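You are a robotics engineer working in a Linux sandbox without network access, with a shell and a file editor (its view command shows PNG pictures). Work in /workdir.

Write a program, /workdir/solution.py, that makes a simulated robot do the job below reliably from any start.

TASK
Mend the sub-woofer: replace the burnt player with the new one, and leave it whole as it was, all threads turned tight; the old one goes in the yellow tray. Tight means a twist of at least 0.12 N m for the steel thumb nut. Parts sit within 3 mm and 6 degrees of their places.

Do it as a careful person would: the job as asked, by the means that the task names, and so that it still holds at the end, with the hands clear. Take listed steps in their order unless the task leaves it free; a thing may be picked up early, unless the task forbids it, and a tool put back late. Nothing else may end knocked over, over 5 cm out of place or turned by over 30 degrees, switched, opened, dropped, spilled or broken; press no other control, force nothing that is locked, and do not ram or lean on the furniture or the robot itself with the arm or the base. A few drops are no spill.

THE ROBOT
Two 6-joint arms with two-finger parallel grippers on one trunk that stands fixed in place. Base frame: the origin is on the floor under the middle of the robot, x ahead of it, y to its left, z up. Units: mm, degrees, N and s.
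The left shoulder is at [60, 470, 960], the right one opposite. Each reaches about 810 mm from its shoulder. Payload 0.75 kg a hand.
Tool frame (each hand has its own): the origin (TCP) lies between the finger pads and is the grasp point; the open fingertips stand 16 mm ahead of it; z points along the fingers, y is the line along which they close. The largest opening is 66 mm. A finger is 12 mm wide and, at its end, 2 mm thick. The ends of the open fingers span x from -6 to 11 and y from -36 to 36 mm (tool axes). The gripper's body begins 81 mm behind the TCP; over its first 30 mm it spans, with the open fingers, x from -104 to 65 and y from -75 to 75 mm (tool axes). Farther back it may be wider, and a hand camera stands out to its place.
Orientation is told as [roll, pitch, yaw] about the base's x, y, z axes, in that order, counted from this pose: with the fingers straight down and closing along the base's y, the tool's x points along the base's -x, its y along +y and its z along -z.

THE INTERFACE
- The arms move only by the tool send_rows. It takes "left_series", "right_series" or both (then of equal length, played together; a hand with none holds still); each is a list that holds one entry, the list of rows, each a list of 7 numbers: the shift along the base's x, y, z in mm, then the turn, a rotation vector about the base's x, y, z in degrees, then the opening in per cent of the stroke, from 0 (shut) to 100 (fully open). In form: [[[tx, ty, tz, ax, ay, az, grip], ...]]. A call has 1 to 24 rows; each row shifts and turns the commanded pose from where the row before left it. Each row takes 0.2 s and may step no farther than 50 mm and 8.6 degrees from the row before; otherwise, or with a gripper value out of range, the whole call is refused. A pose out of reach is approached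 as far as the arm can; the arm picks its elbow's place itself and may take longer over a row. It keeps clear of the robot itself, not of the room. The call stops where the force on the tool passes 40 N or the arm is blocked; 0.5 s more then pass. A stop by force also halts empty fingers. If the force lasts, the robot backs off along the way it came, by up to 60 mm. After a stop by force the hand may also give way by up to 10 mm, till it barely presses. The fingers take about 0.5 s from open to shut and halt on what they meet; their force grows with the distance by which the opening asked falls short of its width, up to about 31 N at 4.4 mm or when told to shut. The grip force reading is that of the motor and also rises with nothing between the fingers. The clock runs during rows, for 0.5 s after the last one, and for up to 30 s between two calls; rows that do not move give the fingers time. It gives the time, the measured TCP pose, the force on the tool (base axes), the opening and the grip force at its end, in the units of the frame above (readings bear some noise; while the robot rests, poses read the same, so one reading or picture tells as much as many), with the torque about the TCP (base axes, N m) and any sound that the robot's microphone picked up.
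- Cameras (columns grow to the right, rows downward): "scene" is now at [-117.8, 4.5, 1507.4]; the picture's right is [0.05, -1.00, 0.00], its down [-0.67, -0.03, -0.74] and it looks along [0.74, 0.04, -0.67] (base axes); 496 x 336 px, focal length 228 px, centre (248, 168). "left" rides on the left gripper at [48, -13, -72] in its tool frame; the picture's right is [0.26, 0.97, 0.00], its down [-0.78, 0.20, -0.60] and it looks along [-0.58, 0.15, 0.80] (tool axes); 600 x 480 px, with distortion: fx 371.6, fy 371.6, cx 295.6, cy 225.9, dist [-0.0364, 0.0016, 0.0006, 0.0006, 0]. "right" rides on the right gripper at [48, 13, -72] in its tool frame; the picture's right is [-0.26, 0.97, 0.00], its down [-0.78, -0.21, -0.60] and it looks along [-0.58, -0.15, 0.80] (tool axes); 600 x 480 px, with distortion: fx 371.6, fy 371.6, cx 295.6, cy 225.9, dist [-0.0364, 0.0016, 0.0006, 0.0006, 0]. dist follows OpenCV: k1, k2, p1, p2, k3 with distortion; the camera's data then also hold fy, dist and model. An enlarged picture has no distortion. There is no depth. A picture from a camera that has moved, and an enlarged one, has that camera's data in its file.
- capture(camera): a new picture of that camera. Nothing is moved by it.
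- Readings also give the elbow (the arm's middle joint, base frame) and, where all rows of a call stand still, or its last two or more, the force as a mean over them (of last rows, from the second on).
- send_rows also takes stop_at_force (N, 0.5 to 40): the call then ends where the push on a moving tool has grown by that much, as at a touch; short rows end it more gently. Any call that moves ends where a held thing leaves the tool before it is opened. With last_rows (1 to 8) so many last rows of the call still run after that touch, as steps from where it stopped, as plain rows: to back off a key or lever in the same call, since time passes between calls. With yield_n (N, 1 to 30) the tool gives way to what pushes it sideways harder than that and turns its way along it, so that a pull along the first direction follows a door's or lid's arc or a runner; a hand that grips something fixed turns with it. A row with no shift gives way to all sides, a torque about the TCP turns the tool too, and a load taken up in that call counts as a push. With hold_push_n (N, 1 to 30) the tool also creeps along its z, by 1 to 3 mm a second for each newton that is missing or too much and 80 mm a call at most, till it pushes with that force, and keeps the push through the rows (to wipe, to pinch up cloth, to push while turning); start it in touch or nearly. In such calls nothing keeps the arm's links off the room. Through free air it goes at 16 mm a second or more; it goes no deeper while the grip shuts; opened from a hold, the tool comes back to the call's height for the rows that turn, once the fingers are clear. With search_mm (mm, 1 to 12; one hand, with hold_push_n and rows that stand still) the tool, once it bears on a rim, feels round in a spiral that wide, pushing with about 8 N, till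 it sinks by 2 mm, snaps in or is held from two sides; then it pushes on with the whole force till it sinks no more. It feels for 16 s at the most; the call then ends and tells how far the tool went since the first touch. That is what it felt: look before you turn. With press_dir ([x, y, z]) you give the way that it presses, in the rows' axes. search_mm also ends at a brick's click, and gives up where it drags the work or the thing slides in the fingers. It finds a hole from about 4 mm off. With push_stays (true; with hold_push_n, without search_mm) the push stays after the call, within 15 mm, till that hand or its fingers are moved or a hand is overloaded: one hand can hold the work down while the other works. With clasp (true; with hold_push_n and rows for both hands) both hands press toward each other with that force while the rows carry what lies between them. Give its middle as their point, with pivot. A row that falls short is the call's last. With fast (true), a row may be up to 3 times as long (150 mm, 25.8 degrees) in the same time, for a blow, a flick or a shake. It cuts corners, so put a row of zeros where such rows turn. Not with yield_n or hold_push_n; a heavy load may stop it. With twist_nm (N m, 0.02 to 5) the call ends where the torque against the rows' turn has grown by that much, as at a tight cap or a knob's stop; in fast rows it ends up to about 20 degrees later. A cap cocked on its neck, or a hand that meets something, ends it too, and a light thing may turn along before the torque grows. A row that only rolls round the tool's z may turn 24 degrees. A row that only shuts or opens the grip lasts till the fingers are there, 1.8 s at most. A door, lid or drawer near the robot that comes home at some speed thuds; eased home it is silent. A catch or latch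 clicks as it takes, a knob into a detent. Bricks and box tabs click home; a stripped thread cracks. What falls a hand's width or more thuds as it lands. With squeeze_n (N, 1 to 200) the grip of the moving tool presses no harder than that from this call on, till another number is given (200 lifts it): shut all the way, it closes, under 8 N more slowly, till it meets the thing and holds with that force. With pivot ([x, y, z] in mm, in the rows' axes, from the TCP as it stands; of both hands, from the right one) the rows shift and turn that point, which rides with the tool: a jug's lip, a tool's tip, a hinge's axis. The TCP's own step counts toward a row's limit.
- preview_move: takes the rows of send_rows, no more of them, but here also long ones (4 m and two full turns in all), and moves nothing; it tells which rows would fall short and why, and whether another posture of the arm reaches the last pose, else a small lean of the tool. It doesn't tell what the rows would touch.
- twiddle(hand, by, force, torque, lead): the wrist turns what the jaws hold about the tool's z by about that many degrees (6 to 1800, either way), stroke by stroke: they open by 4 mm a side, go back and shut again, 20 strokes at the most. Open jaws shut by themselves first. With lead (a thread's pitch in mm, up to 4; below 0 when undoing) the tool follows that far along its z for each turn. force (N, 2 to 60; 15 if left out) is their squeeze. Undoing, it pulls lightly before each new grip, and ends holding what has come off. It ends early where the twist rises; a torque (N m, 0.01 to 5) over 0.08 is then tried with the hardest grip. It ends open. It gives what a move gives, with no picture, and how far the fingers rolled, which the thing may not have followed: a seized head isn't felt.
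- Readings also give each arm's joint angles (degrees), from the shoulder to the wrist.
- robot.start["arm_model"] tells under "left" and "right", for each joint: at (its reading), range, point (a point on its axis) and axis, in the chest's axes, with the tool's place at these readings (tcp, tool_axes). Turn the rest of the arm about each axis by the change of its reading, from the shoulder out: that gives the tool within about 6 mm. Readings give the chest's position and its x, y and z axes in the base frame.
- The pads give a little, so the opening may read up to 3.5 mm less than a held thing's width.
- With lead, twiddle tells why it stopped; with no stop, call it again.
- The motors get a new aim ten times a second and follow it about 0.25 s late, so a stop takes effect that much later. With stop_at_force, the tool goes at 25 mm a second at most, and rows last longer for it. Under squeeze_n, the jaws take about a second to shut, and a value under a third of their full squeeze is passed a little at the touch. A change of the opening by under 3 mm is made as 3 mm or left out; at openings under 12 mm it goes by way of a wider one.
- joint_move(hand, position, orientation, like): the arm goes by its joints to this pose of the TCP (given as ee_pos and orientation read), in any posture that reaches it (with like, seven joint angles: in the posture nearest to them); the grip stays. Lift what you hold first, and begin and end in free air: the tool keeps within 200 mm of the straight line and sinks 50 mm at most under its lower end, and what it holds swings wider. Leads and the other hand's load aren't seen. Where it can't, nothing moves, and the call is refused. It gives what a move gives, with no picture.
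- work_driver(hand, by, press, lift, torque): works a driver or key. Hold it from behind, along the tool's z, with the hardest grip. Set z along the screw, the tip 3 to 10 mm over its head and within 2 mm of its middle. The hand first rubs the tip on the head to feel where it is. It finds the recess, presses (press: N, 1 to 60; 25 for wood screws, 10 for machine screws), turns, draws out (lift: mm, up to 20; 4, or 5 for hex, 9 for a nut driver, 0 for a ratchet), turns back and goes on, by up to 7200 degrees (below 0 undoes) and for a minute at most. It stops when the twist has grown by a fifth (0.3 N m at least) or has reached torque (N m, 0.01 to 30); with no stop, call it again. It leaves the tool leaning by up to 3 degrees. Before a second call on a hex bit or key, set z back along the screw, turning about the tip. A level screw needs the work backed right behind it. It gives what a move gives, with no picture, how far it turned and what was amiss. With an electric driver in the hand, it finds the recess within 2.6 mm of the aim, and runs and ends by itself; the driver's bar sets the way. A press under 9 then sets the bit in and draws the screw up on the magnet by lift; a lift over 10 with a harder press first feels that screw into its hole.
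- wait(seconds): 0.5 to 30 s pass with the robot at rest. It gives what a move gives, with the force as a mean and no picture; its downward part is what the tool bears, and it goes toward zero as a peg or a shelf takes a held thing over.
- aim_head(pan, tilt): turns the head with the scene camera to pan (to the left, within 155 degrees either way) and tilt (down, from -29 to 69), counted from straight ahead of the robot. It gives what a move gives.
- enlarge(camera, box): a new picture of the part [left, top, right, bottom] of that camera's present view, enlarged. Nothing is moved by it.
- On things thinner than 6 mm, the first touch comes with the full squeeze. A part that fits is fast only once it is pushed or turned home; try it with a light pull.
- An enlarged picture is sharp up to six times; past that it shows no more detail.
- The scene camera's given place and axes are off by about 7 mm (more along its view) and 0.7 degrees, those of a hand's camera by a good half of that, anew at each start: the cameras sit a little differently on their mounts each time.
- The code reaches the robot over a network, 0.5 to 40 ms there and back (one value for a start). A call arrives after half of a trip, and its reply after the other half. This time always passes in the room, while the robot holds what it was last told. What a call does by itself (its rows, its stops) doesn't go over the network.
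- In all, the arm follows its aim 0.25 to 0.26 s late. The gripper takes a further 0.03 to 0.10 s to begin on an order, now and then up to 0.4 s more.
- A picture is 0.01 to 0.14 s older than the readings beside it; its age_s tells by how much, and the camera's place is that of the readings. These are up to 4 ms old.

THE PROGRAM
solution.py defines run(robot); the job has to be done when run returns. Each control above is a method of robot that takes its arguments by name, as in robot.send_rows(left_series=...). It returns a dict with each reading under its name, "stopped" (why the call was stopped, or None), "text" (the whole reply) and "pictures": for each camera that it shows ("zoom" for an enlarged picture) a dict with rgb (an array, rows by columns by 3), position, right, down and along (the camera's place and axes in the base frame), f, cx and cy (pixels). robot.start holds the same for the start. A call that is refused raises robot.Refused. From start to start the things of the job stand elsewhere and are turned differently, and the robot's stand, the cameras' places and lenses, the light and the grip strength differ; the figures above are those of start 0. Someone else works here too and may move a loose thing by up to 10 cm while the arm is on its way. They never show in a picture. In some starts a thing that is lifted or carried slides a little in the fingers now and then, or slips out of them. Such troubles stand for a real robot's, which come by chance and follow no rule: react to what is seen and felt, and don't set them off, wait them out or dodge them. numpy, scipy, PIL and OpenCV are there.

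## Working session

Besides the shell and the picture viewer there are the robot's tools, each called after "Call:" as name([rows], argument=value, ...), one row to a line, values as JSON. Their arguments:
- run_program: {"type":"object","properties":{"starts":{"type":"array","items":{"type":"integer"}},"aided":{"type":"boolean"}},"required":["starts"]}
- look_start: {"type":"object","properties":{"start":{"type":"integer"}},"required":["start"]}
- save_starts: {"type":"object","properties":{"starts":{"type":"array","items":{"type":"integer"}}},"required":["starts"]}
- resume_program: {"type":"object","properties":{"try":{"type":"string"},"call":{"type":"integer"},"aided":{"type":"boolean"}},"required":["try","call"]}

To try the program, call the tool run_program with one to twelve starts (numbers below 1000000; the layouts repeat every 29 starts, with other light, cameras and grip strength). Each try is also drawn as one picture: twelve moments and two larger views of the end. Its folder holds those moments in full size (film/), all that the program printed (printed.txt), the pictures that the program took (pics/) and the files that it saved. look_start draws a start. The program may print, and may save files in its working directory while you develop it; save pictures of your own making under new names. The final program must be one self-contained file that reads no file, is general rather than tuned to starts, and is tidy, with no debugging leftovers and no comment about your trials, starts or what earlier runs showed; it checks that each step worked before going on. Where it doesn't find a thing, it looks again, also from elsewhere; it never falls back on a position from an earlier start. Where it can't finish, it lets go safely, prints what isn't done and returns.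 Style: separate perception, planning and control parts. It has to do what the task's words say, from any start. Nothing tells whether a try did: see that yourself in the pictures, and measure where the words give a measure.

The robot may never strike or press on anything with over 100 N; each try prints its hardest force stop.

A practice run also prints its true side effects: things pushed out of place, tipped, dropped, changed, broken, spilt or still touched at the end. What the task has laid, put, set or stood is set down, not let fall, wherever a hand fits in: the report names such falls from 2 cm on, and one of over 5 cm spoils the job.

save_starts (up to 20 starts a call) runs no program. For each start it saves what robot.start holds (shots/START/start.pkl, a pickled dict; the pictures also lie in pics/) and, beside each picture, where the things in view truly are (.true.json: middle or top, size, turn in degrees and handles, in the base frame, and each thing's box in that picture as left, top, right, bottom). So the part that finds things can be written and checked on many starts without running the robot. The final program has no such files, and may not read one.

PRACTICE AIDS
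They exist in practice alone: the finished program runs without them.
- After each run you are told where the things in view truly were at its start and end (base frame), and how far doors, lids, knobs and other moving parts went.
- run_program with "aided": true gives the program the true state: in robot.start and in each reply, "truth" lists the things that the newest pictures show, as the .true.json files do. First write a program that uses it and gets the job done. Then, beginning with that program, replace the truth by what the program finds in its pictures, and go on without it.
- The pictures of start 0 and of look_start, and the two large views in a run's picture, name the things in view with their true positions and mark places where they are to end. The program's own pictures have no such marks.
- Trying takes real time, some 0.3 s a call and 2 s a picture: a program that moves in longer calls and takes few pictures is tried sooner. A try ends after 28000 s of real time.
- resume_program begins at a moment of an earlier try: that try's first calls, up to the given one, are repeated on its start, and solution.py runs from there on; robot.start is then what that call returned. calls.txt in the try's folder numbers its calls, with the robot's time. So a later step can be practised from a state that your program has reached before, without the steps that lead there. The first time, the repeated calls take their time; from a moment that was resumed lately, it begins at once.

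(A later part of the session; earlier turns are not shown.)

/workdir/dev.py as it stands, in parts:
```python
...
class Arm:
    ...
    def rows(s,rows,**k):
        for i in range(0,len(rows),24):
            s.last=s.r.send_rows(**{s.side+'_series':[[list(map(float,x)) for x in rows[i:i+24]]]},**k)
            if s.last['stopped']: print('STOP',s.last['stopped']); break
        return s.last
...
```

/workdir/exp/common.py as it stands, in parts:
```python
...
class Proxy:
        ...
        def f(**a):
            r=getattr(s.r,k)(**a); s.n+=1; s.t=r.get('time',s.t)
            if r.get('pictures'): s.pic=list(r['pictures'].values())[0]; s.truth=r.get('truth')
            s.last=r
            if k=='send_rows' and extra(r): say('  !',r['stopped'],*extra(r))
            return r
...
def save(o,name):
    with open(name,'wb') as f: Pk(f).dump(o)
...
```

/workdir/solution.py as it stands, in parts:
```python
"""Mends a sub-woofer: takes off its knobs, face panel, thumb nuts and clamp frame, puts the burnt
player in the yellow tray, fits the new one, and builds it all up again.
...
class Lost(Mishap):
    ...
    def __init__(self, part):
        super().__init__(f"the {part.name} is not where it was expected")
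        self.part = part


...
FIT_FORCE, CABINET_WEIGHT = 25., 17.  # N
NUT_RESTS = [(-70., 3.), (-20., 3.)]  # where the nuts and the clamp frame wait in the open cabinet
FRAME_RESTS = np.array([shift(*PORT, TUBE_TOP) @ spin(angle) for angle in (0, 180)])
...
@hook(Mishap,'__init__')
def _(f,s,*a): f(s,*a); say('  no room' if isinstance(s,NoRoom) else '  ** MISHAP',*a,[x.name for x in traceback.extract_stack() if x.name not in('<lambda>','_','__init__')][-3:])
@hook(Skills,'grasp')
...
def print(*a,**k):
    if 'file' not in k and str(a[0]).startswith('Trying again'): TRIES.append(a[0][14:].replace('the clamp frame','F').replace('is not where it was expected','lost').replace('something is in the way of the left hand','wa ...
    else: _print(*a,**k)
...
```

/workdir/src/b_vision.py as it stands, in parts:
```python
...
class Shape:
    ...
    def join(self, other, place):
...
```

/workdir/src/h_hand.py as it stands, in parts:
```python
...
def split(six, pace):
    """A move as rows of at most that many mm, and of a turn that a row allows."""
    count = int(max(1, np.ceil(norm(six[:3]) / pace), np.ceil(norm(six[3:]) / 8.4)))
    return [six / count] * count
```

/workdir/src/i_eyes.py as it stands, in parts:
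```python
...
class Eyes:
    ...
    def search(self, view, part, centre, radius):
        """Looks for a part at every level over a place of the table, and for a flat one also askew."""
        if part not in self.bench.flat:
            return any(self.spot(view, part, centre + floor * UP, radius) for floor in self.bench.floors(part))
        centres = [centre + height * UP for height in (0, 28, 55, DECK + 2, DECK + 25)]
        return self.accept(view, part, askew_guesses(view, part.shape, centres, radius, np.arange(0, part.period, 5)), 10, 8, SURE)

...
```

```bash
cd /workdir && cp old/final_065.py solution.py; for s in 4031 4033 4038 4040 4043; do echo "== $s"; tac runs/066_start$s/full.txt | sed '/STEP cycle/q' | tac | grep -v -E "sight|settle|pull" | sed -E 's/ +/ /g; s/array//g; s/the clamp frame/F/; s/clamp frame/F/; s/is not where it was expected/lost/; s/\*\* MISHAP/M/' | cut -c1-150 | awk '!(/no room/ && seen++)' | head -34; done
```

```text
== 4031
 571 974 STEP cycle 8
 579 987 load m0.56 n218 [ 0.7 0.3 0.6 1. -0.6 0.1] w 36.8
 594 1002 DROP
 595 1004 M F lost ['offer', 'travel', 'send']
 601 1011 see F 0.82 [-24.9 32. -69.9 -2.5] tilt [0.4 4.6] box [-32.9 6.3 116.2]
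 601 1011 found [-33. 6. 118.] [0. 5.] -2 true (([-36., 9., 119.]), 174)
 601 1011 leg left stance [0. 0. 0.] lean 10 34.0 [489.8 160.7] 1 True
 603 1018 see F 0.81 [ 0.2 -0.1 0.9 -0. ]
 608 1027 leg left stance [0. 0. 0.] lean 0 24.0 [490.5 160.7] 1 True
 610 1030 see F 0.78 [-0.5 -0.1 0.2 0. ]
 617 1042 leg left stance [0. 0. 0.] lean 13 50.0 [490.4 160.5] 1 True
 619 1046 see F 0.78 [-0.2 -0.2 -0.1 0.3]
 623 1052 leg left stance [0. 0. 0.] lean 0 24.0 [490.1 159.8] 1 True
 625 1055 see F 0.79 [ 0.2 0. 0.3 -0.2]
 631 1065 leg left stance [0. 0. 0.] lean 10 60.0 [490.2 160.3] -179 True
 633 1069 see F 0.72 [-0.2 0.4 -0.6 0.1]
 640 1081 load m0.77 n111 [ 0.3 0.4 0.1 -0.1 -0.6 0.1] w 36.8
 645 1086 leg left stance [0. 0. 0.] lean 10 60.0 [490.2 159.5] -179 True
 648 1095 load m0.74 n111 [-0. 0. 0.6 0.5 -0.9 0.2] w 36.8
 652 1101 sink left 8.3 xy [-2.1 -1.7] F [-5.7 6.6 14.2]
 652 1101 M the place for F is not free ['remove_frame', 'lay', 'set_down']
 655 1105 leg left stance [0. 0. 0.] lean 10 60.0 [489.6 159.3] -179 True
 657 1107 load m0.73 n111 [ 0. 0. 0.6 0.3 -0.9 0.1] w 36.8
 663 1118 sink left 7.7 xy [-2.3 -1.3] F [-1.6 3.9 15.5]
 663 1118 M the place for F is not free ['remove_frame', 'lay', 'set_down']
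 666 1122 leg left stance [0. 0. 0.] lean 10 60.0 [489.8 159.5] -179 True
 668 1124 load m0.74 n110 [ 0. 0.1 0.7 0.3 -1. 0.2] w 36.8
 673 1134 sink left 7.6 xy [-1.1 -1.1] F [-3. 4.5 10.3]
 673 1134 M the place for F is not free ['remove_frame', 'lay', 'set_down']
== 4033
 367 678 STEP cycle 8
 373 688 load m0.60 n231 [-0.2 0.3 0.5 0.6 -0.2 -0.1] w 37.1
 388 703 DROP
 389 705 M F lost ['offer', 'travel', 'send']
 393 710 see F 0.59 False
 395 718 see F 0.57 False
 397 727 see F 0.70 [-12.3 -3.6 -53.7 -8.6] tilt [-11.3 0.6] box [ -5.1 -23.8 130.5]
 397 727 found [ -5. -23. 133.] [-11. 1.] -8 true (([ 1., -31., 132.]), 66)
 397 727 leg left stance [0. 0. 0.] lean 10 34.0 [484.9 153.9] 1 True
 399 736 see F 0.11 False
 399 736 M F lost ['pick', 'grasp', 'confirm']
 406 746 see F 0.66 [ 1.8 -3.6 -2.3 0.9] tilt [-67.2 -1.8] box [ -3.3 -27.7 128.1]
 406 746 found [ -3. -26. 129.] [-67. -2.] -7 true (([ 1., -32., 132.]), 66)
 406 746 leg left stance [0. 0. 0.] lean 19 66.0 [485. 153.8] -180 True
 408 755 see F 0.70 [-1.3 -0.2 2.4 -0.3] tilt [-66.9 -0.8] box [ -4.6 -27.9 130.5]
 414 766 M F lost ['bring', 'pick', 'grasp']
 421 776 see F 0.57 False
 423 784 see F 0.50 False
 425 794 see F 0.56 False
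 428 803 see F 0.38 False
 430 803 see F 0.51 False
 432 803 see F 0.37 False
 434 803 see F 0.45 False
 436 803 see F 0.41 False
 438 803 see F 0.48 False
 440 803 see F 0.52 False
 442 803 see F 0.36 False
 444 803 see F 0.89 [ 29.2 -299.6 -72. 50.3] tilt [ 71. -29.4] box [ 24.6 -327.2 58.5]
 444 803 found [ 25. -329. 59.] [ 71. -29.] 10 true (([ 2., -24., 128.]), 72)
 444 803 leg right stance [0. 0. 0.] lean 30 30.0 [325. 20.] 180 False
 446 845 see F 0.57 [-15.4 -18.2 -0.1 0.1] tilt [ 90.7 -26.9] box [ 9.2 -345.4 58.4]
 446 845 leg right stance [0. 0. 0.] lean 30 66.0 [340. 35.] 180 False
 448 851 see F 0.06 False
 448 851 M F lost ['pick', 'grasp', 'confirm']
== 4038
 531 937 STEP cycle 8
 537 945 load m0.57 n220 [ 0.9 0.2 0.7 1.1 -0.3 0.1] w 36.8
 551 958 DROP
 552 961 M F lost ['offer', 'travel', 'send']
 559 970 see F 0.44 False
 561 977 see F 0.47 False
 563 986 see F 0.51 False
 567 995 see F 0.50 False
 569 995 see F 0.57 False
 571 995 see F 0.39 False
 573 995 see F 0.49 False
 575 995 see F 0.44 False
 577 995 see F 0.59 False
 579 995 see F 0.38 False
 581 995 see F 0.48 False
 583 995 see F 0.90 [ -29.8 -234.1 13.8 -4.8] tilt [-101. -4.2] box [ -51.8 -266.7 195.4]
 583 995 found [ -52. -264. 195.] [-101. -4.] 1 true (([-40., -15., 128.]), 90)
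 583 995 leg left stance [0. 0. 0.] lean 40 40.0 [464.6 155.1] 1 True
 584 1034 ! None left hand out of reach, approached as far as the arm can: row 12 (row 12: joint 6 at its end (1 is at the shoulder); short by 10.0 mm
 584 1034 M a move fell short ['come_down', 'follow', 'send']
 586 1035 leg left stance [0. 0. 0.] lean 30 42.0 [464.6 155.1] 1 True
 587 1036 ! None left hand out of reach, approached as far as the arm can: row 1 (row 1: joint 6 at its end (1 is at the shoulder); short by 14.0 mm a
 587 1036 M a move fell short ['come_down', 'follow', 'send']
 589 1038 leg left stance [0. 0. 0.] lean 21 48.0 [464.6 155.1] -179 True
 594 1047 ! None left hand out of reach, approached as far as the arm can: row 11 (row 11: joint 6 at its end (1 is at the shoulder); short by 20.0 mm
 594 1047 M a move fell short ['come_down', 'follow', 'send']
 596 1048 leg left stance [0. 0. 0.] lean 30 54.0 [464.6 155.1] 1 True
 597 1050 ! None left hand out of reach, approached as far as the arm can: row 1 (row 1: joint 6 at its end (1 is at the shoulder); short by 13.0 mm a
 597 1050 M a move fell short ['come_down', 'follow', 'send']
 599 1051 leg left stance [0. 0. 0.] lean 40 52.0 [464.6 155.1] 1 True
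 600 1052 ! None left hand out of reach, approached as far as the arm can: row 1 (row 1: joint 6 at its end (1 is at the shoulder); short by 12.0 mm a
 600 1052 M a move fell short ['come_down', 'follow', 'send']
 602 1054 leg left stance [0. 0. 0.] lean 30 66.0 [464.6 155.1] 1 True
 603 1054 ! None left hand out of reach, approached as far as the arm can: row 1 (row 1: joint 6 at its end (1 is at the shoulder); short by 14.0 mm a
== 4040
 543 901 STEP cycle 8
 549 909 load m0.54 n205 [ 0.2 0. 0.7 1.1 -0.3 0.2] w 36.7
 564 923 DROP
 565 925 M F lost ['offer', 'travel', 'send']
 569 930 see F 0.56 False
 571 938 see F 0.48 False
 573 946 see F 0.66 [-21.1 -6.3 -53. -9.7] tilt [-66.3 4.7] box [ -8.9 -22.8 133.1]
 573 946 found [ -8. -21. 134.] [-66. 5.] -14 true (([ -5., -24., 133.]), 66)
 573 946 leg left stance [0. 0. 0.] lean 13 62.0 [488.5 161. ] 3 True
 575 954 see F 0.72 [0.9 0.1 0.3 0.3] tilt [-66.6 5. ] box [ -8. -22.8 133.4]
 580 962 leg left stance [0. 0. 0.] lean 21 72.0 [487.6 159.2] 3 True
 582 966 see F 0.54 [ 1.3 -3.3 -1. 1.6] tilt [-65. 3.6] box [ -6.9 -26.1 132.4]
 587 974 leg left stance [0. 0. 0.] lean 13 62.0 [487.5 159.6] 3 True
 589 977 see F 0.38 False
 589 977 M F lost ['pick', 'grasp', 'confirm']
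 596 987 see F 0.60 False
 598 994 see F 0.51 False
 600 1003 see F 0.66 [ 3.6 4.3 -1.5 4.8] tilt [-3.5 0.2] box [ -4. -23.5 130.9]
 600 1003 found [ -4. -23. 133.] [-4. 0.] -4 true (([ -1., -27., 133.]), 75)
 600 1003 leg left stance [0. 0. 0.] lean 0 24.0 [488.3 161.5] 3 True
 602 1012 see F 0.11 False
 602 1012 M F lost ['pick', 'grasp', 'confirm']
 609 1022 see F 0.61 [ 3.8 -6.4 -4.4 -0.1] tilt [-66.5 -3.2] box [ -0.3 -30.2 126.5]
 609 1022 found [ -0. -28. 127.] [-67. -3.] -2 true (([ -0., -27., 133.]), 75)
 609 1022 leg left stance [0. 0. 0.] lean 13 62.0 [488.1 161. ] -177 True
 611 1031 see F 0.58 [-1.3 -1.9 0.7 1.5] tilt [-68.6 -2.6] box [ -1.7 -32. 127.1]
 616 1039 leg left stance [0. 0. 0.] lean 25 76.0 [488.4 159.9] -178 True
 618 1042 see F 0.36 False
 618 1042 M F lost ['pick', 'grasp', 'confirm']
 625 1053 see F 0.60 False
 627 1062 see F 0.52 False
 629 1072 see F 0.65 [ -4.4 1.5 -7.2 -10. ] tilt [-13.7 0.6] box [ -6.2 -30.8 119.9]
 629 1072 found [ -6. -30. 122.] [-14. 1.] -13 true (([ -2., -27., 131.]), 65)
 629 1072 leg left stance [0. 0. 0.] lean 10 46.0 [488.5 161. ] 3 True
== 4043
 463 845 STEP cycle 8
 469 856 load m0.58 n213 [-0.6 -0.1 0. 0.2 0.2 -0. ] w 36.7
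 484 870 DROP
 485 872 M F lost ['offer', 'travel', 'send']
 489 877 see F 0.52 False
 491 884 see F 0.51 False
 493 893 see F 0.54 False
 497 903 see F 0.43 False
 499 903 see F 0.49 False
 501 903 see F 0.56 False
 503 903 see F 0.45 False
 505 903 see F 0.50 False
 507 903 see F 0.89 [-181.3 -236.2 -151.1 58.5] tilt [64.2 14.9] box [-174.2 -227.3 33.2]
 507 903 found [-172. -228. 34.] [64. 15.] 77 true (([-21., -17., 128.]), 90)
 507 903 leg right stance [0. 0. 0.] lean 40 52.0 [418.5 77. ] 5 True
 509 927 see F 0.29 False
 509 927 M F lost ['lay', 'bring', 'locate']
 513 931 see F 0.90 [ 65.1 -81.2 -50. -15.9] tilt [-89. -7.6] box [-117. -314.3 -16.8]
 513 931 found [-117. -312. -17.] [-89. -8.] -5 true (([-21., -17., 128.]), 90)
 513 931 no room no way was found to move F ['lay', 'bring', 'leg']
```

```bash
cd /workdir && python3 - <<'E'
from PIL import Image, ImageDraw
import glob,os
W=Image.new('RGB',(3*520,3*416))
for i,s in enumerate((4031,4033,4038,4040,4043,4045,4049,4051,4057)):
    ps=sorted(glob.glob(f'runs/066_start{s}/pics/*_left.png'),key=lambda f:int(os.path.basename(f).split('_')[0]))
    im=Image.open(ps[-1]).convert('RGB').resize((520,416)); ImageDraw.Draw(im).text((3,3),f'{s} {os.path.basename(ps[-1])}',fill='red'); W.paste(im,(i%3*520,i//3*416))
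W.save('view/a.jpg',quality=88)
E
```

```text
(no output)
```

View /workdir/view/a.jpg

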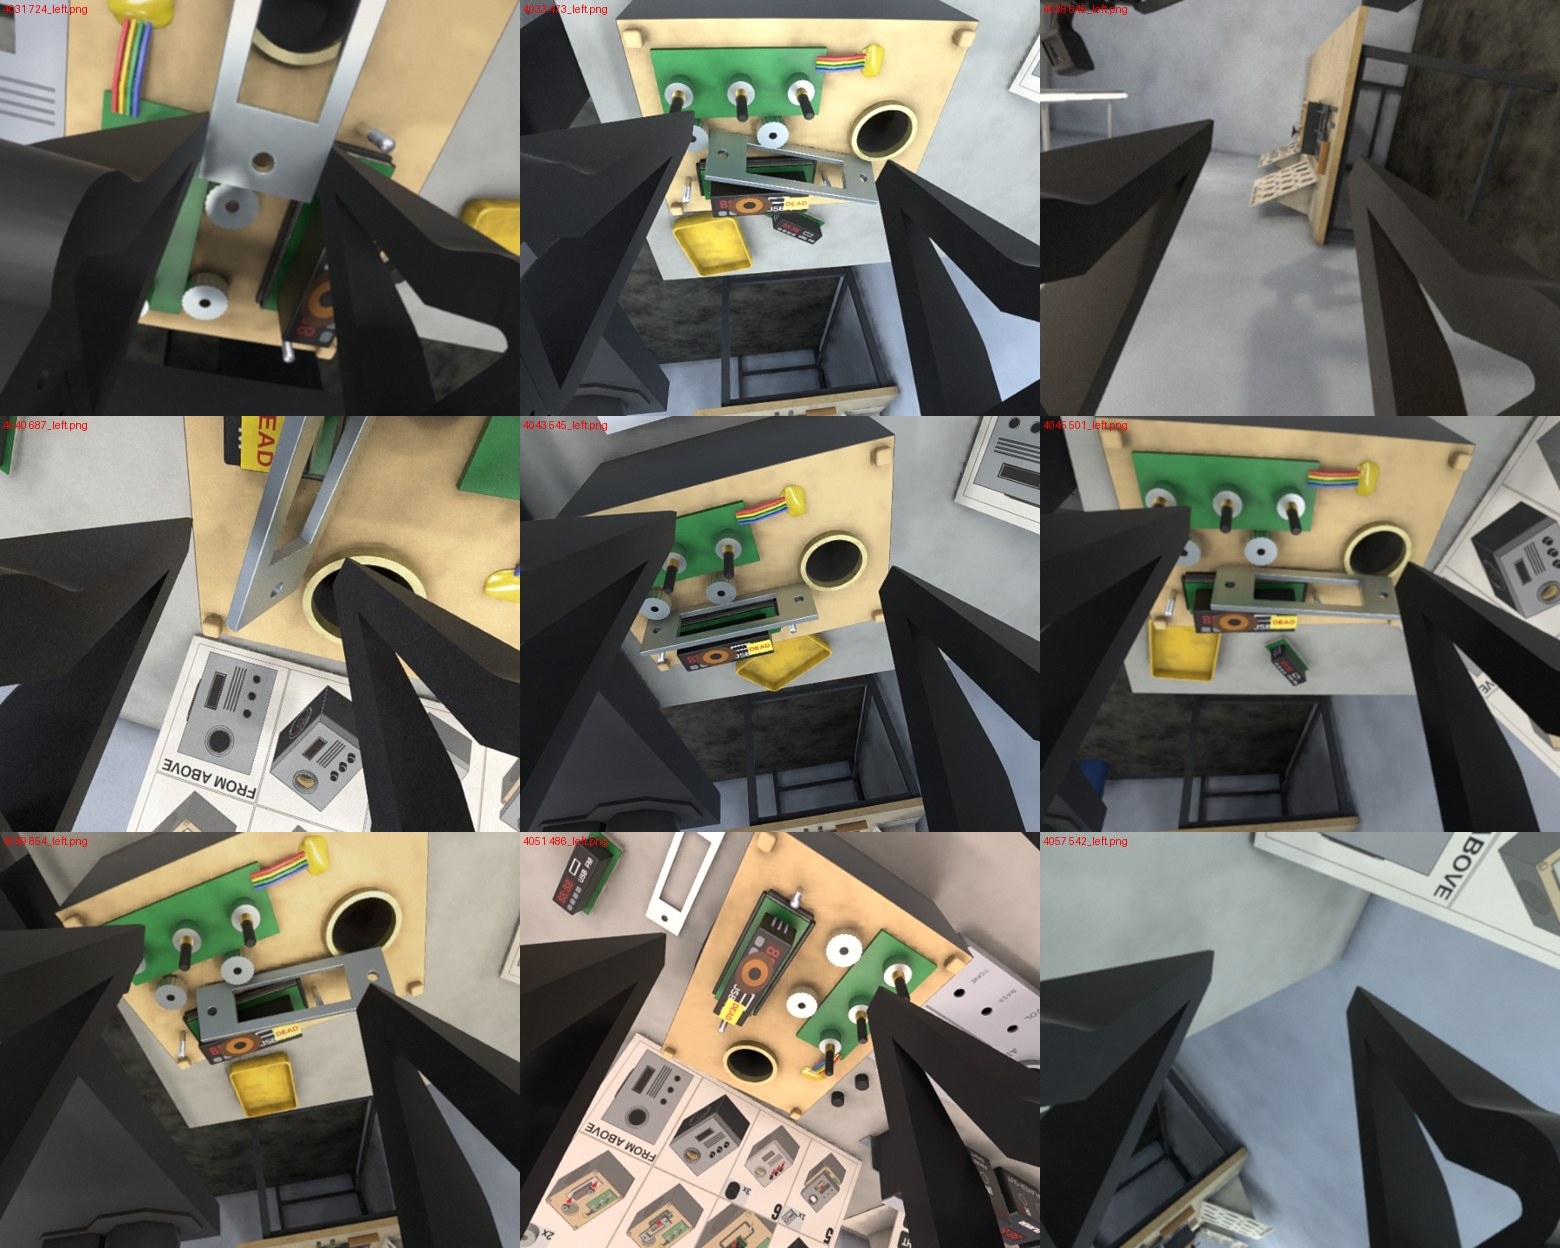

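```bash
cd /workdir && cat > tools/fd.py <<'E'
import re,sys,glob
for r in sorted(glob.glob('runs/%s_*'%sys.argv[1])):
    L=open(r+'/full.txt').read().split('STEP cycle')[1:]; rows={int(l.split()[0]):l for l in open(r+'/rows.txt')}
    for k,c in enumerate(L):
        m=re.search(r'(\d+) +\d+ +\*\* MISHAP the clamp frame is not where',c); f=re.findall(r'found (\[.*?\]) (\[.*?\]) (\S+) true ?(.*)',c)
        if not m: continue
        tip=re.search(r'tip (\[.*?\])',rows[int(m[1])])[1]; q=lambda s:[round(float(v)) for v in re.findall(r'-?[\d.]+',s)]
        t=next((x[3] for x in f if x[3]),'')
        print(r[-4:],c.split()[0],'drop',q(tip),'true',q(t),'seen',*[q(' '.join(x[:3])) for x in f[:1]],'mishaps',c.count('MISHAP')+c.count('no room')-1,'' if k<len(L)-1 or 'cycles done' in open(r+'/printed.txt').read() else 'FAILED')
E
python3 tools/fd.py 066; sed -n '/^def askew_guesses/,/^def [b-z]/p;/^def best_standing/,/^def [c-z]/p' src/b_vision.py; sed -n '/^def frame_shape/,/^def p/p' src/c_shapes.py; grep -n -E "^(CRADLE|STUDS|PORT|SHAFTS|DECK|FRAME_RESTS|NUT_RESTS|LEANS)" src/*.py; sed -n '/^def grasps/,/^def v/p' src/g_plan.py
```

```text
4031 8 drop [54, 5, 184] true [15, -5, 122, 4] seen [18, -9, 121, 3, 3, -4] mishaps 1 
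4031 11 drop [-5, -25, 176] true [18, -4, 121, 3] seen [21, -7, 120, 2, 2, -5] mishaps 1 
4031 8 drop [-9, -27, 183] true [-36, 9, 119, 174] seen [-33, 6, 118, 0, 5, -2] mishaps 7 FAILED
4033 8 drop [8, -21, 181] true [1, -31, 132, 66] seen [-5, -23, 133, -11, 1, -8] mishaps 7 FAILED
4036 8 drop [5, -22, 181] true [-32, -2, 122, 166] seen [-25, -3, 121, 15, 3, 2] mishaps 3 
4036 11 drop [29, -16, 173] true [43, -6, 120, 177] seen [50, -6, 120, 2, 3, 2] mishaps 0 
4036 8 drop [-19, -33, 173] true [-40, -38, 141, 175] seen [-32, -38, 141, 1, -6, 0] mishaps 0 
4036 11 drop [21, -17, 175] true [35, -8, 121, 177] seen [42, -8, 120, 4, 3, 1] mishaps 0 
4036 8 drop [32, -8, 182] true [-1, 4, 117, 2] seen [6, 4, 117, 0, 0, -2] mishaps 0 
4036 11 drop [-24, -32, 176] true [14, -10, 122, 3] seen [21, -9, 120, 2, 2, -5] mishaps 0 
4038 8 drop [52, 5, 184] true [19, 8, 132, 148] seen [22, 13, 130, 32, 9, -6] mishaps 0 
4038 11 drop [36, -14, 176] true [59, -6, 118, 180] seen [63, -1, 117, 0, 0, 0] mishaps 0 
4038 8 drop [-19, -33, 179] true [-40, -15, 128, 90] seen [-52, -264, 195, -101, -4, 1] mishaps 7 FAILED
4040 8 drop [-4, -26, 184] true [-26, -41, 119, 0] seen [-30, -38, 121, 0, 0, 0] mishaps 0 
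4040 11 drop [17, -19, 173] true [58, -5, 117, 0] seen [55, -1, 117, 0, 0, 1] mishaps 0 
4040 8 drop [14, -18, 184] true [-5, -24, 133, 66] seen [-8, -21, 134, -66, 5, -14] mishaps 7 FAILED
4043 8 drop [29, -9, 182] true [-21, -17, 128, 90] seen [-172, -228, 34, 64, 15, 77] mishaps 7 FAILED
4045 8 drop [-29, -38, 170] true [-26, -2, 119, 172] seen [-34, 2, 119, 5, 5, 6] mishaps 0 
4045 11 drop [-8, -26, 176] true [23, -22, 133, 133] seen [16, -16, 132, -48, 4, 4] mishaps 7 FAILED
4047 8 drop [11, -20, 182] true [-13, 7, 120, 177] seen [-14, 6, 121, 0, 0, 4] mishaps 0 
4047 11 drop [37, -12, 173] true [64, 2, 117, 180] seen [63, 0, 118, 0, 0, -179] mishaps 0 
4047 8 drop [-3, -25, 180] true [-30, -37, 119, 180] seen [-30, -38, 121, 0, 0, 0] mishaps 0 
4047 11 drop [8, -22, 174] true [53, -4, 118, 179] seen [55, -6, 117, 0, 0, 0] mishaps 0 
4047 8 drop [10, -21, 181] true [-19, 8, 120, 3] seen [-20, 7, 121, 0, 0, -2] mishaps 2 
4047 11 drop [42, -11, 173] true [63, 1, 116, 0] seen [63, 0, 117, 0, 0, -179] mishaps 4 
4049 8 drop [61, 4, 185] true [24, -7, 122, 3] seen [27, -9, 122, 3, 3, -2] mishaps 0 
4049 11 drop [61, -4, 172] true [59, 1, 119, 0] seen [62, -2, 119, 0, 0, -180] mishaps 0 
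4049 8 drop [24, -13, 181] true [-34, 9, 121, 174] seen [-31, 6, 120, 1, 5, 4] mishaps 1 
4049 11 drop [-15, -27, 172] true [5, -13, 132, 120] seen [6, -15, 134, 61, 2, 180] mishaps 2 
4049 8 drop [52, 0, 182] true [11, -6, 123, 176] seen [14, -8, 122, 4, 3, -3] mishaps 0 
4049 11 drop [-10, -31, 171] true [2, -16, 132, 118] seen [19, -365, 60, 111, -11, 163] mishaps 7 FAILED
4051 8 drop [-9, -30, 183] true [-13, -133, 0, 0] seen [-11, -132, -1, 0, 0, -4] mishaps 0 
4054 11 drop [22, -18, 173] true [42, -13, 120, 3] seen [43, -5, 119, 0, 0, 0] mishaps 0 
4054 8 drop [56, 3, 182] true [17, 9, 123, 171] seen [17, 16, 124, 9, 3, 5] mishaps 0 
4054 11 drop [-16, -29, 174] true [4, 4, 119, 15] seen [5, 11, 118, -15, -1, 7] mishaps 0 
4054 8 drop [23, -12, 182] true [-10, -5, 121, 175] seen [-10, 2, 123, 7, 2, 0] mishaps 0 
4054 11 drop [-19, -29, 173] true [-15, 0, 120, 3] seen [-14, 8, 119, 0, 0, -1] mishaps 0 
4057 8 drop [32, -8, 183] true [22, 12, 123, 177] seen [20, 14, 121, 0, 0, 13] mishaps 0 
4057 11 drop [-15, -28, 175] true [15, -21, 135, 129] seen [-63, -122, 143, 32, 2, -7] mishaps 7 FAILED
def askew_guesses(view, shape, centres, radius, headings, keep=150):
    """Likely poses of a flat shape that lies askew near one of the centres."""
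    found = []
    for centre in centres:
        stencil = Stencil(view, shape, centre, radius)
        for roll, pitch in grid(np.arange(-60, 61, 15), np.arange(-30, 31, 15)):
            peaks = []
            for R in Rotation.from_euler("xyz", grid([roll], [pitch], headings), degrees=True).as_matrix():
                if R[:, 2] @ unit(stencil.eye) > .45:
                    scores = stencil.scores(R)
                    peaks.append((scores.max(), stencil, R, centre + stencil.place(divmod(scores.argmax(), len(scores)))))
            found += sorted(peaks, key=lambda peak: -peak[0])[:2]
    guesses = []
    for _, stencil, R, place in sorted(found, key=lambda peak: -peak[0])[:keep]:
        seen, T = apply(inv(view.pose), place + stencil.flattened(stencil.marks @ R.T)), inv(view.pose) @ pose(R, place)
        rotation, place = cv2.solvePnPRefineLM(stencil.marks, seen[:, :2] / seen[:, 2:], np.eye(3), None,
                                               np.radians(rotvec(T)), T[:3, 3].copy())
        guesses.append(view.pose @ pose(turn(np.degrees(rotation.ravel())), place.ravel()))
    return guesses


def best_standing(view, shape, guesses, rise=2., lean=.7):
def best_standing(view, shape, guesses, rise=2., lean=.7):
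    """Refines guesses of where a shape stands; gives the best one's score, from 0 to 1, and pose."""
    best, back = (0., None), inv(view.pose)
    for guess in guesses:
        fit = refine(view, shape, back @ guess, back @ shift(*guess[:3, 3]), (10, 10, rise, lean, lean, 10),
                     widths=(4, 3, 2, 1.5, 1, 1))
        score = fit.support / (fit.count + .1 * len(shape.points)) * colour_match(view, shape, fit.T)
        if score > best[0]:
            best = score, view.pose @ fit.T
    return best


def fit_fingers(views, shapes, told):
def frame_shape():
    shape = Shape(2.)
    shape.rect(-63, 63, -19, 19, 4.5)
    shape.rect(-37.5, 37.5, -12.3, 12.3, 4.5)
    for side in (-1, 1):
        shape.circle(53 * side, 0, 4.5, 3.6)
        shape.block(-63, 63, *sorted((12.3 * side, 19 * side)), 0, 4.5)
        shape.block(*sorted((37.5 * side, 63 * side)), -19, 19, 0, 4.5)
    shape.paint(GREY, grid((-56, -44, 44, 56), (-11, 11)), 4.5)
    return shape


def player_shape(new):
src/c_shapes.py:7:DECK, TUBE_TOP, PANEL_TOP = 110., 116.5, 142.  # the board under the face panel, the port's tube in it, and that panel
src/c_shapes.py:8:SHAFTS = [(-76., 38.), (-40., 38.), (-4., 38.)]
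src/c_shapes.py:9:STUDS = [(-83., -38.), (23., -38.)]
src/c_shapes.py:10:CRADLE = (-30., -38.)
src/c_shapes.py:11:PORT = (62., 0.)
src/g_plan.py:8:LEANS = np.arange(-50, 51, 10)
src/g_plan.py:10:NUT_RESTS = [(-70., 3.), (-20., 3.)]  # where the nuts and the clamp frame wait in the open cabinet
src/g_plan.py:11:FRAME_RESTS = np.array([shift(*PORT, TUBE_TOP) @ spin(angle) for angle in (0, 180)])
def grasps(part, leans=(0,), slides=(0,), rocks=(0,)):
    """The tool's poses on a part, and how much of a makeshift each is. The tool may lean
    about the closing line, be slid along the part, and be rocked about the part's length."""
    choices, poses = grid(part.closings, leans, slides, rocks), []
    for closing, lean, slide, rock in choices:
        rise = 4 * np.cos(np.radians(lean)) + 5 * abs(np.sin(np.radians(lean)))
        poses.append(shift(*part.hold + (slide, 0, rise)) @ pose(turn((rock, 0, 0))) @ spin(closing)
                     @ pose(FINGERS_DOWN @ turn((0, lean, 0))) @ shift(-1.5, 0, 4 - TIP + np.radians(abs(rock)) * part.width / 2))
    return np.array(poses), np.abs(choices[:, 1:]) @ (1, 1, 2)


def within_reach(arm, tool, spare=8.):
    """The tool's pose, leaned about the fingertips as far as the arm needs to get there."""
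    tip = shift(*apply(tool, TIP * UP))
    lean = tip @ pose(turn(.5 * np.cross(arm.outward(tip[:3, 3]), UP))) @ inv(tip)
    for _ in range(140):
        if arm.slack(tool) >= spare:
            break
        tool = lean @ tool
    return tool


def leaning(arm, place, roll, lean, aside=0.):
    """The turn of a tool at a place: rolled from facing outward, then leaned outward or aside from that."""
    axis = turn(aside * UP) @ np.cross(arm.outward(place), UP)
    return turn(lean * axis) @ turn((arm.bearing(place) + roll) * UP) @ FINGERS_DOWN


def viewpoint(arm, mount, target, distance, roll=0., lean=0.):
```

```bash
cd /workdir && cat tools/v.py | head -50; sed -n '/^class Shape/,/^class [A-RT-Z]/p' src/b_vision.py | head -150; sed -n '/^def colour_match/,/^def [d-z]/p' src/b_vision.py
```

```text
import sys,glob; sys.path[:0]=['/workdir/tools']
from u import *
exec(''.join(open(f).read() for f in sorted(glob.glob('/workdir/src/*.py'))))
def mkview(l):
    v=View(l['pic']); v.pose=l['pose']
    if l.get('mount') is not None: v.screens=[(finger_shape(l['opening'],.7),inv(l['mount']))]
    return v
def draw(view,shape,T,im=None,col=(255,0,0),up=1,g=.8):
    im=cv2.resize(gam(view.rgb,g),None,fx=up,fy=up,interpolation=cv2.INTER_CUBIC) if im is None else im
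    for u in outline(view,shape,T)[1]: cv2.circle(im,tuple(np.round(((u+.5)*up-.5)*16).astype(int)),10,col,-1,cv2.LINE_AA,4)
    return im
def ortho(v,T,x0,x1,y0,y1,z,S=3,g=1):
    X,Y=np.meshgrid(np.arange(x0,x1,1/S),np.arange(y1,y0,-1/S)); uv=v.project(apply(T,np.dstack([X,Y,X*0+z]))).astype(np.float32)
    o=gam(cv2.remap(v.rgb,uv[...,0],uv[...,1],cv2.INTER_CUBIC),g); st=20 if S<4 else 10
    for x in range(-200,201,st):
        if x0<x<x1: cv2.putText(o,str(x),(int((x-x0)*S)-10,o.shape[0]-3),0,.35,(255,0,255))
        for y in range(-200,201,st): cv2.circle(o,(int((x-x0)*S),int((y1-y)*S)),1,(255,0,255),-1)
    for y in range(-200,201,st): cv2.putText(o,str(y),(1,int((y1-y)*S)+4),0,.35,(255,0,255))
    return o
def truthpose(l,name,k=0):
    t=[t for t in l['truth'] if name in t['name'] and 'centre' in t][k]; return shift(*t['centre'][:2],t['foot_top_z'][0])@spin(t['yaw']+90)
def bundle(make,par,views,Ts,widths=(4,3,2,1.5,1,1),tie=None,ps=(10,3)):
    """fits shape parameters (dict) and per-view poses"""
    keys=list(par); x=np.array([par[k] for k in keys],float)+1e-3*np.arange(len(keys)); x0=x.copy(); Ts=list(Ts); n=len(x); tie=tie or list(range(len(views)))
    def allp(x,eye):
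        s=make(**dict(zip(keys,x))); h=s.hides; s.hides=lambda p,e:np.zeros(len(p),bool); return s.edges(eye),h
    for wd in widths:
        m=max(tie)+1; H=np.diag(np.r_[np.full(n,1/25),np.tile([ps[0]**-2.]*3+[ps[1]**-2.]*3,m)]); b=np.r_[(x0-x)/25,np.zeros(6*m)]; sh=[]
        for v,T,i in zip(views,Ts,tie):
            eye=inv(T)[:3,3]; (P,D,S),h=allp(x,eye); Pc=apply(T,P); uv=v.project(Pc); t=unit(v.project(apply(T,P+.1*D))-uv); nn=np.c_[t[:,1],-t[:,0]]
            ok=~h(P,eye)&v.inside(uv)&~v.screened(Pc)&(Pc[:,2]>15)
            if ok.sum()<5: sh.append(0); continue
            d,w=nearest_edges(v,uv[ok],nn[ok],S[ok],wd*(v.focal[0]/370)**.7); sh.append(w.mean()); J=np.zeros((ok.sum(),len(b)))
            f=lambda Q:((v.project(apply(T,Q))-uv)*nn).sum(1)[ok]/1e-5
            for k in range(n): J[:,k]=f(allp(x+1e-5*np.eye(n)[k],eye)[0][0])
            for k in range(6): J[:,n+6*i+k]=f(apply(motion(1e-5*np.eye(6)[k]),P))
            H+=J.T@(J*w[:,None]); b+=J.T@(w*d)
        dx=np.linalg.solve(H,b); x+=dx[:n]; Ts=[T@motion(dx[n+6*i:n+6*i+6]) for T,i in zip(Ts,tie)]
    sd=np.sqrt(np.diag(np.linalg.inv(H))); print(' '.join('%s=%.2f(%.2f)'%a for a in zip(keys,x,sd)),np.round(sh,2))
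    return make(**dict(zip(keys,x))),Ts
class Un(pickle.Unpickler):
    def persistent_load(s,i): return globals()[i]
def loadn(run):
    L=Un(open(f'/workdir/runs/{run}/log.pkl','rb')).load()
    for l in L: l['pic']['rgb']=cv2.imdecode(l['pic']['rgb'],1)
    return L
def nview(l):
    v=View(l['pic']); v.pose=l['pose']; v.screens=l['screens']; return v
def shown(l):
    v=nview(l); im=gam(v.rgb,.8).copy()
class Shape:
    """A rigid thing: sampled edges, spots of known colour, and the solids that can hide them.

    An edge's sign is +1 where the inside of an outline is the brighter side, -1 where it is
    the darker one, and 0 where that depends on the light or the background."""

    def __init__(self, step):
        self.step = step
        self.points, self.tangents, self.signs = np.zeros((0, 3)), np.zeros((0, 3)), np.zeros(0)
        self.spots, self.tints = np.zeros((0, 3)), np.zeros(0, int)
        self.hulls, self.posts, self.flanks, self.corners, self.bores = [], [], [], [], []

    def _add(self, points, tangents, sign):
        self.points = np.r_[self.points, points]
        self.tangents = np.r_[self.tangents, tangents]
        self.signs = np.r_[self.signs, np.broadcast_to(sign, len(points))]

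    def line(self, start, end, sign=0):
        start, end = np.array(start, float), np.array(end, float)
        count = max(1, int(norm(end - start) / self.step))
        self._add(start + np.outer((np.arange(count) + .5) / count, end - start),
                  np.tile(unit(end - start), (count, 1)), sign)

    def rect(self, x0, x1, y0, y1, z, sign=0):
        corners = [(x0, y0, z), (x1, y0, z), (x1, y1, z), (x0, y1, z)]
        for k in range(4):
            self.line(corners[k - 1], corners[k], sign)

    def circle(self, x, y, z, radius, sign=0):
        cos, sin = ring(1, max(12, int(2 * np.pi * radius / self.step))).T
        self._add(np.c_[x + radius * cos, y + radius * sin, z + 0 * cos], np.c_[-sin, cos, 0 * cos], sign)

    def paint(self, tint, places, z):
        self.spots = np.r_[self.spots, np.c_[places, np.full(len(places), z)]]
        self.tints = np.r_[self.tints, [tint] * len(places)]

    def hull(self, normals, offsets):
        """A convex solid: all points p with normals @ p <= offsets."""
        self.hulls.append((np.array(normals, float), np.array(offsets, float) - .15))

    def block(self, x0, x1, y0, y1, z0, z1):
        self.hull(np.r_[np.eye(3), -np.eye(3)], [x1, y1, z1, -x0, -y0, -z0])
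        self.corners.append(grid((x0, x1), (y0, y1), (z0, z1)))

    def post(self, x, y, z0, z1, radius, sign=None):
        """An upright cylinder; given a sign, its two flanks count as edges."""
        self.posts.append((x, y, z0 + .15, z1 - .15, radius - .15))
        self.corners.append(np.array([(x + dx, y + dy, z) for dx, dy in ring(radius, 12) for z in (z0, z1)]))
        if sign is not None:
            self.flanks.append((x, y, z0, z1, radius, sign))

    def bore(self, x, y, z0, z1, radius):
        """An upright round hollow in the solids that is open at the top."""
        self.bores.append((x, y, z0, z1, radius))

    def join(self, other, place):
        x, y, z = place
        self._add(other.points + place, other.tangents, other.signs)
        self.corners += [corners + place for corners in other.corners]
        self.hulls += [(normals, offsets + normals @ place) for normals, offsets in other.hulls]
        self.posts += [tuple(np.add(post, (x, y, z, z, 0))) for post in other.posts]
        self.flanks += [tuple(np.add(flank, (x, y, z, z, 0, 0))) for flank in other.flanks]
        return self

    def hides(self, points, eye):
        way = eye - points + 1e-7
        hidden = np.zeros(len(points), bool)
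        for normals, offsets in self.hulls:
            speed = way @ normals.T
            when = (offsets - points @ normals.T) / speed
            hidden |= np.where(speed < 0, when, 0).max(1, initial=0) < np.where(speed > 0, when, 1).min(1, initial=1)
        for x, y, z0, z1, radius in self.posts:
            off = points[:, :2] - (x, y)
            a, b = (way[:, :2] ** 2).sum(1), (off * way[:, :2]).sum(1)
            root = np.sqrt(np.maximum(b * b - a * ((off * off).sum(1) - radius ** 2), 0))
            low, high = (z0 - points[:, 2]) / way[:, 2], (z1 - points[:, 2]) / way[:, 2]
            enter = np.maximum(np.maximum((-b - root) / a, np.minimum(low, high)), 0)
            hidden |= enter < np.minimum(np.minimum((-b + root) / a, np.maximum(low, high)), 1)
        for x, y, z0, z1, radius in self.bores:
            off = points[:, :2] - (x, y)
            ends = np.linalg.norm([off, off + way[:, :2] * (z1 - points[:, 2:]) / way[:, 2:]], axis=2)
            hidden &= (points[:, 2] < z0) | (ends.max(0) > radius)
        return hidden

    def edges(self, eye):
        """Points, tangents and signs of the edges that can be seen from the eye."""
        points, tangents, signs = [self.points], [self.tangents], [self.signs]
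        for x, y, z0, z1, radius, sign in self.flanks:
            away = eye[:2] - (x, y)
            if norm(away) < 1.3 * radius:
                continue
            count = max(2, int(1.5 * (z1 - z0) / self.step))
            heights = z0 + (z1 - z0) * (np.arange(count) + .5) / count
            for side in (-1, 1):
                angle = np.arctan2(away[1], away[0]) + side * np.arccos(radius / norm(away))
                points.append(np.outer(heights, UP) + (x + radius * np.cos(angle), y + radius * np.sin(angle), 0))
                tangents.append(np.tile(side * UP, (count, 1)))
                signs.append(np.full(count, sign))
        points, tangents, signs = map(np.concatenate, (points, tangents, signs))
        free = ~self.hides(points, eye)
        return points[free], tangents[free], signs[free]


class Fit:
def colour_match(view, shape, T):
    """How well the picture bears out the colours of a shape at T: the worst of them counts."""
    points = apply(T, shape.spots)
    pixels = view.project(points)
    seen = view.inside(pixels) & ~view.screened(points) & ~shape.hides(shape.spots, inv(T)[:3, 3])
    if not seen.any():
        return 1.
    found = colours([cv2.getRectSubPix(view.rgb, (3, 3), tuple(map(float, pixel))).mean((0, 1))
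                     for pixel in pixels[seen]], view.white)
    tints = shape.tints[seen]
    return min(1., min(float(found[tint, tints == tint].mean()) for tint in set(tints)) / .7)


class Stencil:
    """The edges and colours of a shape's upper face, to be slid over a picture as seen from above."""

    def __init__(self, view, shape, centre, radius, cell=3):
        face = max(np.unique(shape.points[:, 2]), key=lambda z: np.sum(np.abs(shape.points[:, 2] - z) < 1))
        some = np.flatnonzero(np.abs(shape.points[:, 2] - face) < 5)
        some, painted = some[thinned(len(some), 140)], np.abs(shape.spots[:, 2] - face) < 20
        self.marks = np.r_[shape.points[some], shape.spots[painted]]
        self.tangents, self.signs, self.tints = shape.tangents[some], shape.signs[some], shape.tints[painted]
        self.weights = np.r_[np.full(len(some), 1 / len(some)), np.full(painted.sum(), .6 / max(painted.sum(), 1))]
        self.eye, self.face = view.pose[:3, 3] - centre, face

        extent = np.linalg.norm(self.marks[:, :2], axis=1).max()
        self.size = max(extent / 24, 1.2)  # of a cell, in mm
        self.cells, self.spare = int(radius / self.size) + 1, int(1.4 * extent / self.size)
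        steps = np.arange(-(self.cells + self.spare) * cell, (self.cells + self.spare) * cell + 1) * self.size / cell
        rgb, seen = view.overhead(centre[0] + steps, centre[1] + steps, centre[2] + face)
        maps = np.r_[edge_maps(rgb, cell), colours(cv2.blur(rgb, (cell, cell))[::cell, ::cell], view.white)]
        maps[:, ~seen[::cell, ::cell]] = .15
        self.windows = np.lib.stride_tricks.sliding_window_view(maps.astype(np.float32), (2 * self.cells + 1,) * 2, (1, 2))

    def flattened(self, points):
        """Where the camera sees points on the level of the face."""
        return self.eye + (points - self.eye) * (self.face - self.eye[2]) / (points[:, 2:] - self.eye[2])

    def scores(self, R):
        """How well the shape, turned by R, suits each place."""
        marks, count = self.flattened(self.marks @ R.T), len(self.signs)
        along = self.flattened((self.marks[:count] + self.tangents) @ R.T) - marks[:count]
        layers = np.r_[sectors(along[:, 1::-1] * (-1, 1), self.signs), 24 + self.tints]
        x, y = np.clip(np.round(marks[:, :2] / self.size).astype(int) + self.spare, 0, 2 * self.spare).T
        return np.tensordot(self.weights.astype(np.float32), self.windows[layers, y, x], 1)

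    def place(self, cell):
        return np.r_[(np.array(cell[::-1]) - self.cells) * self.size, 0]


def overhead_guesses(view, shape, centre, radius, headings, keep=10):
```

```bash
cd /workdir && sed -n '/^class Stencil/,/^def overhead_guesses/p;/^def refine/,/^def [a-q]/p' src/b_vision.py; sed -n '/^def player_shape/,/^def t/p' src/c_shapes.py; sed -n '/^class Relief/,$p' src/f_ground.py
```

```text
def refine(view, shape, prior, frame, spread, start=None, widths=(6, 4, 3, 2, 1.5, 1, 1, 1)):
    """Fits a shape's pose in the camera. `spread` is the doubt about the prior pose: three
    shifts and three turns along the axes of `frame`, which is given in the camera too."""
    T = prior if start is None else start
    stiffness, back = np.asarray(spread, float) ** -2, inv(frame)
    for width in widths:
        points, pixels, normals, signs = outline(view, shape, T)
        if len(points) < 8:
            return Fit(T, [], np.diag(1 / stiffness))
        distance, weight = nearest_edges(view, pixels, normals, signs, width)
        change = back @ T @ inv(prior) @ frame
        state = gap(change, np.eye(4))
        rates = np.stack([((view.project(points + .05 * frame[:3, k]) - pixels) * normals).sum(1) / .05
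                          for k in range(3)], 1)
        jacobian = np.c_[rates, np.radians(np.cross(apply(back, points) - state[:3], rates))]
        trust = weight / (.35 * width ** 2 * max(1, weight.sum() / 60))
        information = jacobian.T @ (jacobian * trust[:, None]) + np.diag(stiffness)
        step = np.linalg.solve(information, jacobian.T @ (trust * distance) - stiffness * state)
        T = frame @ moved(change, step) @ back @ prior
    return Fit(T, weight, np.linalg.inv(information))


def sectors(normals, signs):
    """The index into the edge maps for each edge point."""
    normals = normals * np.where(signs < 0, -1, 1)[..., None]
    sector = np.round(np.arctan2(normals[..., 1], normals[..., 0]) * 8 / np.pi).astype(int) % 16
    return np.where(signs == 0, 16 + sector % 8, sector)


def thinned(count, most):
    return np.linspace(0, count - 1, min(count, most)).astype(int)


def swivel_guesses(view, shape, T, reach, rolls=(-5, 0, 5), keep=8, cell=3):
    """Poses of a shape that suit the picture if the camera looks up to `reach` pixels astray."""
    _, pixels, normals, signs = outline(view, shape, T)
    if len(pixels) < 8:
        return []
    some = thinned(len(pixels), 300)
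    pixels, normals, signs = pixels[some], normals[some], signs[some]
    cells, spare = int(reach / cell) + 1, 30
    maps = np.pad(edge_maps(view.rgb, cell), [(0, 0)] + [(cells + spare,) * 2] * 2, constant_values=.15)
    middle, peaks = pixels.mean(0), []
    for roll in rolls:
        R = turn(roll * UP)[:2, :2]
        corners = np.round(((pixels - middle) @ R.T + middle) / cell).astype(int) + spare
        score = sum(maps[k, y:y + 2 * cells + 1, x:x + 2 * cells + 1]
                    for k, (x, y) in zip(sectors(normals @ R.T, signs), corners))
        peaks += [(score[y, x], roll, (x - cells) * cell, (y - cells) * cell)
                  for y, x in np.argwhere(score >= cv2.dilate(score, np.ones((5, 5))))]
    guesses = []
    for _, roll, dx, dy in sorted(peaks, reverse=True)[:keep]:
        old, new = view.rays([middle, middle + (dx, dy)])
        guesses.append(pose(turn(np.degrees(np.cross(old, new))) @ turn(roll * old)) @ T)
    return guesses


def colour_match(view, shape, T):
class Stencil:
    """The edges and colours of a shape's upper face, to be slid over a picture as seen from above."""

    def __init__(self, view, shape, centre, radius, cell=3):
        face = max(np.unique(shape.points[:, 2]), key=lambda z: np.sum(np.abs(shape.points[:, 2] - z) < 1))
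        some = np.flatnonzero(np.abs(shape.points[:, 2] - face) < 5)
        some, painted = some[thinned(len(some), 140)], np.abs(shape.spots[:, 2] - face) < 20
        self.marks = np.r_[shape.points[some], shape.spots[painted]]
        self.tangents, self.signs, self.tints = shape.tangents[some], shape.signs[some], shape.tints[painted]
        self.weights = np.r_[np.full(len(some), 1 / len(some)), np.full(painted.sum(), .6 / max(painted.sum(), 1))]
        self.eye, self.face = view.pose[:3, 3] - centre, face

        extent = np.linalg.norm(self.marks[:, :2], axis=1).max()
        self.size = max(extent / 24, 1.2)  # of a cell, in mm
        self.cells, self.spare = int(radius / self.size) + 1, int(1.4 * extent / self.size)
        steps = np.arange(-(self.cells + self.spare) * cell, (self.cells + self.spare) * cell + 1) * self.size / cell
        rgb, seen = view.overhead(centre[0] + steps, centre[1] + steps, centre[2] + face)
        maps = np.r_[edge_maps(rgb, cell), colours(cv2.blur(rgb, (cell, cell))[::cell, ::cell], view.white)]
        maps[:, ~seen[::cell, ::cell]] = .15
        self.windows = np.lib.stride_tricks.sliding_window_view(maps.astype(np.float32), (2 * self.cells + 1,) * 2, (1, 2))

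    def flattened(self, points):
        """Where the camera sees points on the level of the face."""
        return self.eye + (points - self.eye) * (self.face - self.eye[2]) / (points[:, 2:] - self.eye[2])

    def scores(self, R):
        """How well the shape, turned by R, suits each place."""
        marks, count = self.flattened(self.marks @ R.T), len(self.signs)
        along = self.flattened((self.marks[:count] + self.tangents) @ R.T) - marks[:count]
        layers = np.r_[sectors(along[:, 1::-1] * (-1, 1), self.signs), 24 + self.tints]
        x, y = np.clip(np.round(marks[:, :2] / self.size).astype(int) + self.spare, 0, 2 * self.spare).T
        return np.tensordot(self.weights.astype(np.float32), self.windows[layers, y, x], 1)

    def place(self, cell):
        return np.r_[(np.array(cell[::-1]) - self.cells) * self.size, 0]


def overhead_guesses(view, shape, centre, radius, headings, keep=10):
def player_shape(new):
    shape = Shape(1.5)
    shape.rect(-34.9, 34.9, -10.6, 10.6, 33)
    shape.block(-34.9, 34.9, -10.6, 10.6, 9, 33)
    shape.rect(-42, 42, -15, 15, 9)
    shape.block(-42, 42, -15, 15, 0, 9)
    shape.paint(GREEN, np.r_[grid((-30, -10, 10, 30), (-13, 13)), grid((-39, 39), (-8, 8))], 9)
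    for x in (-27.4, -19.5, -11.6, -3.7) if new else (-27.4,):
        shape.rect(x - 3.1, x + 3.1, -8.3, -3.7, 33, 1)
    if new:
        shape.rect(5.8, 21.2, 1.3, 7.5, 33, 1)
        shape.rect(7.2, 19.8, 2.7, 6.1, 33, -1)
        shape.paint(DARK, [(-32, 4), (-14, -2), (2, 6), (2, 0), (2, -6), (25, 3), (31, 3), (28, 7)], 33)
    else:
        shape.circle(-7.3, .6, 33, 9.5, 1)
        shape.rect(17.7, 35.5, -6, 6, 33, 1)
    return shape


def tray_shape():
```

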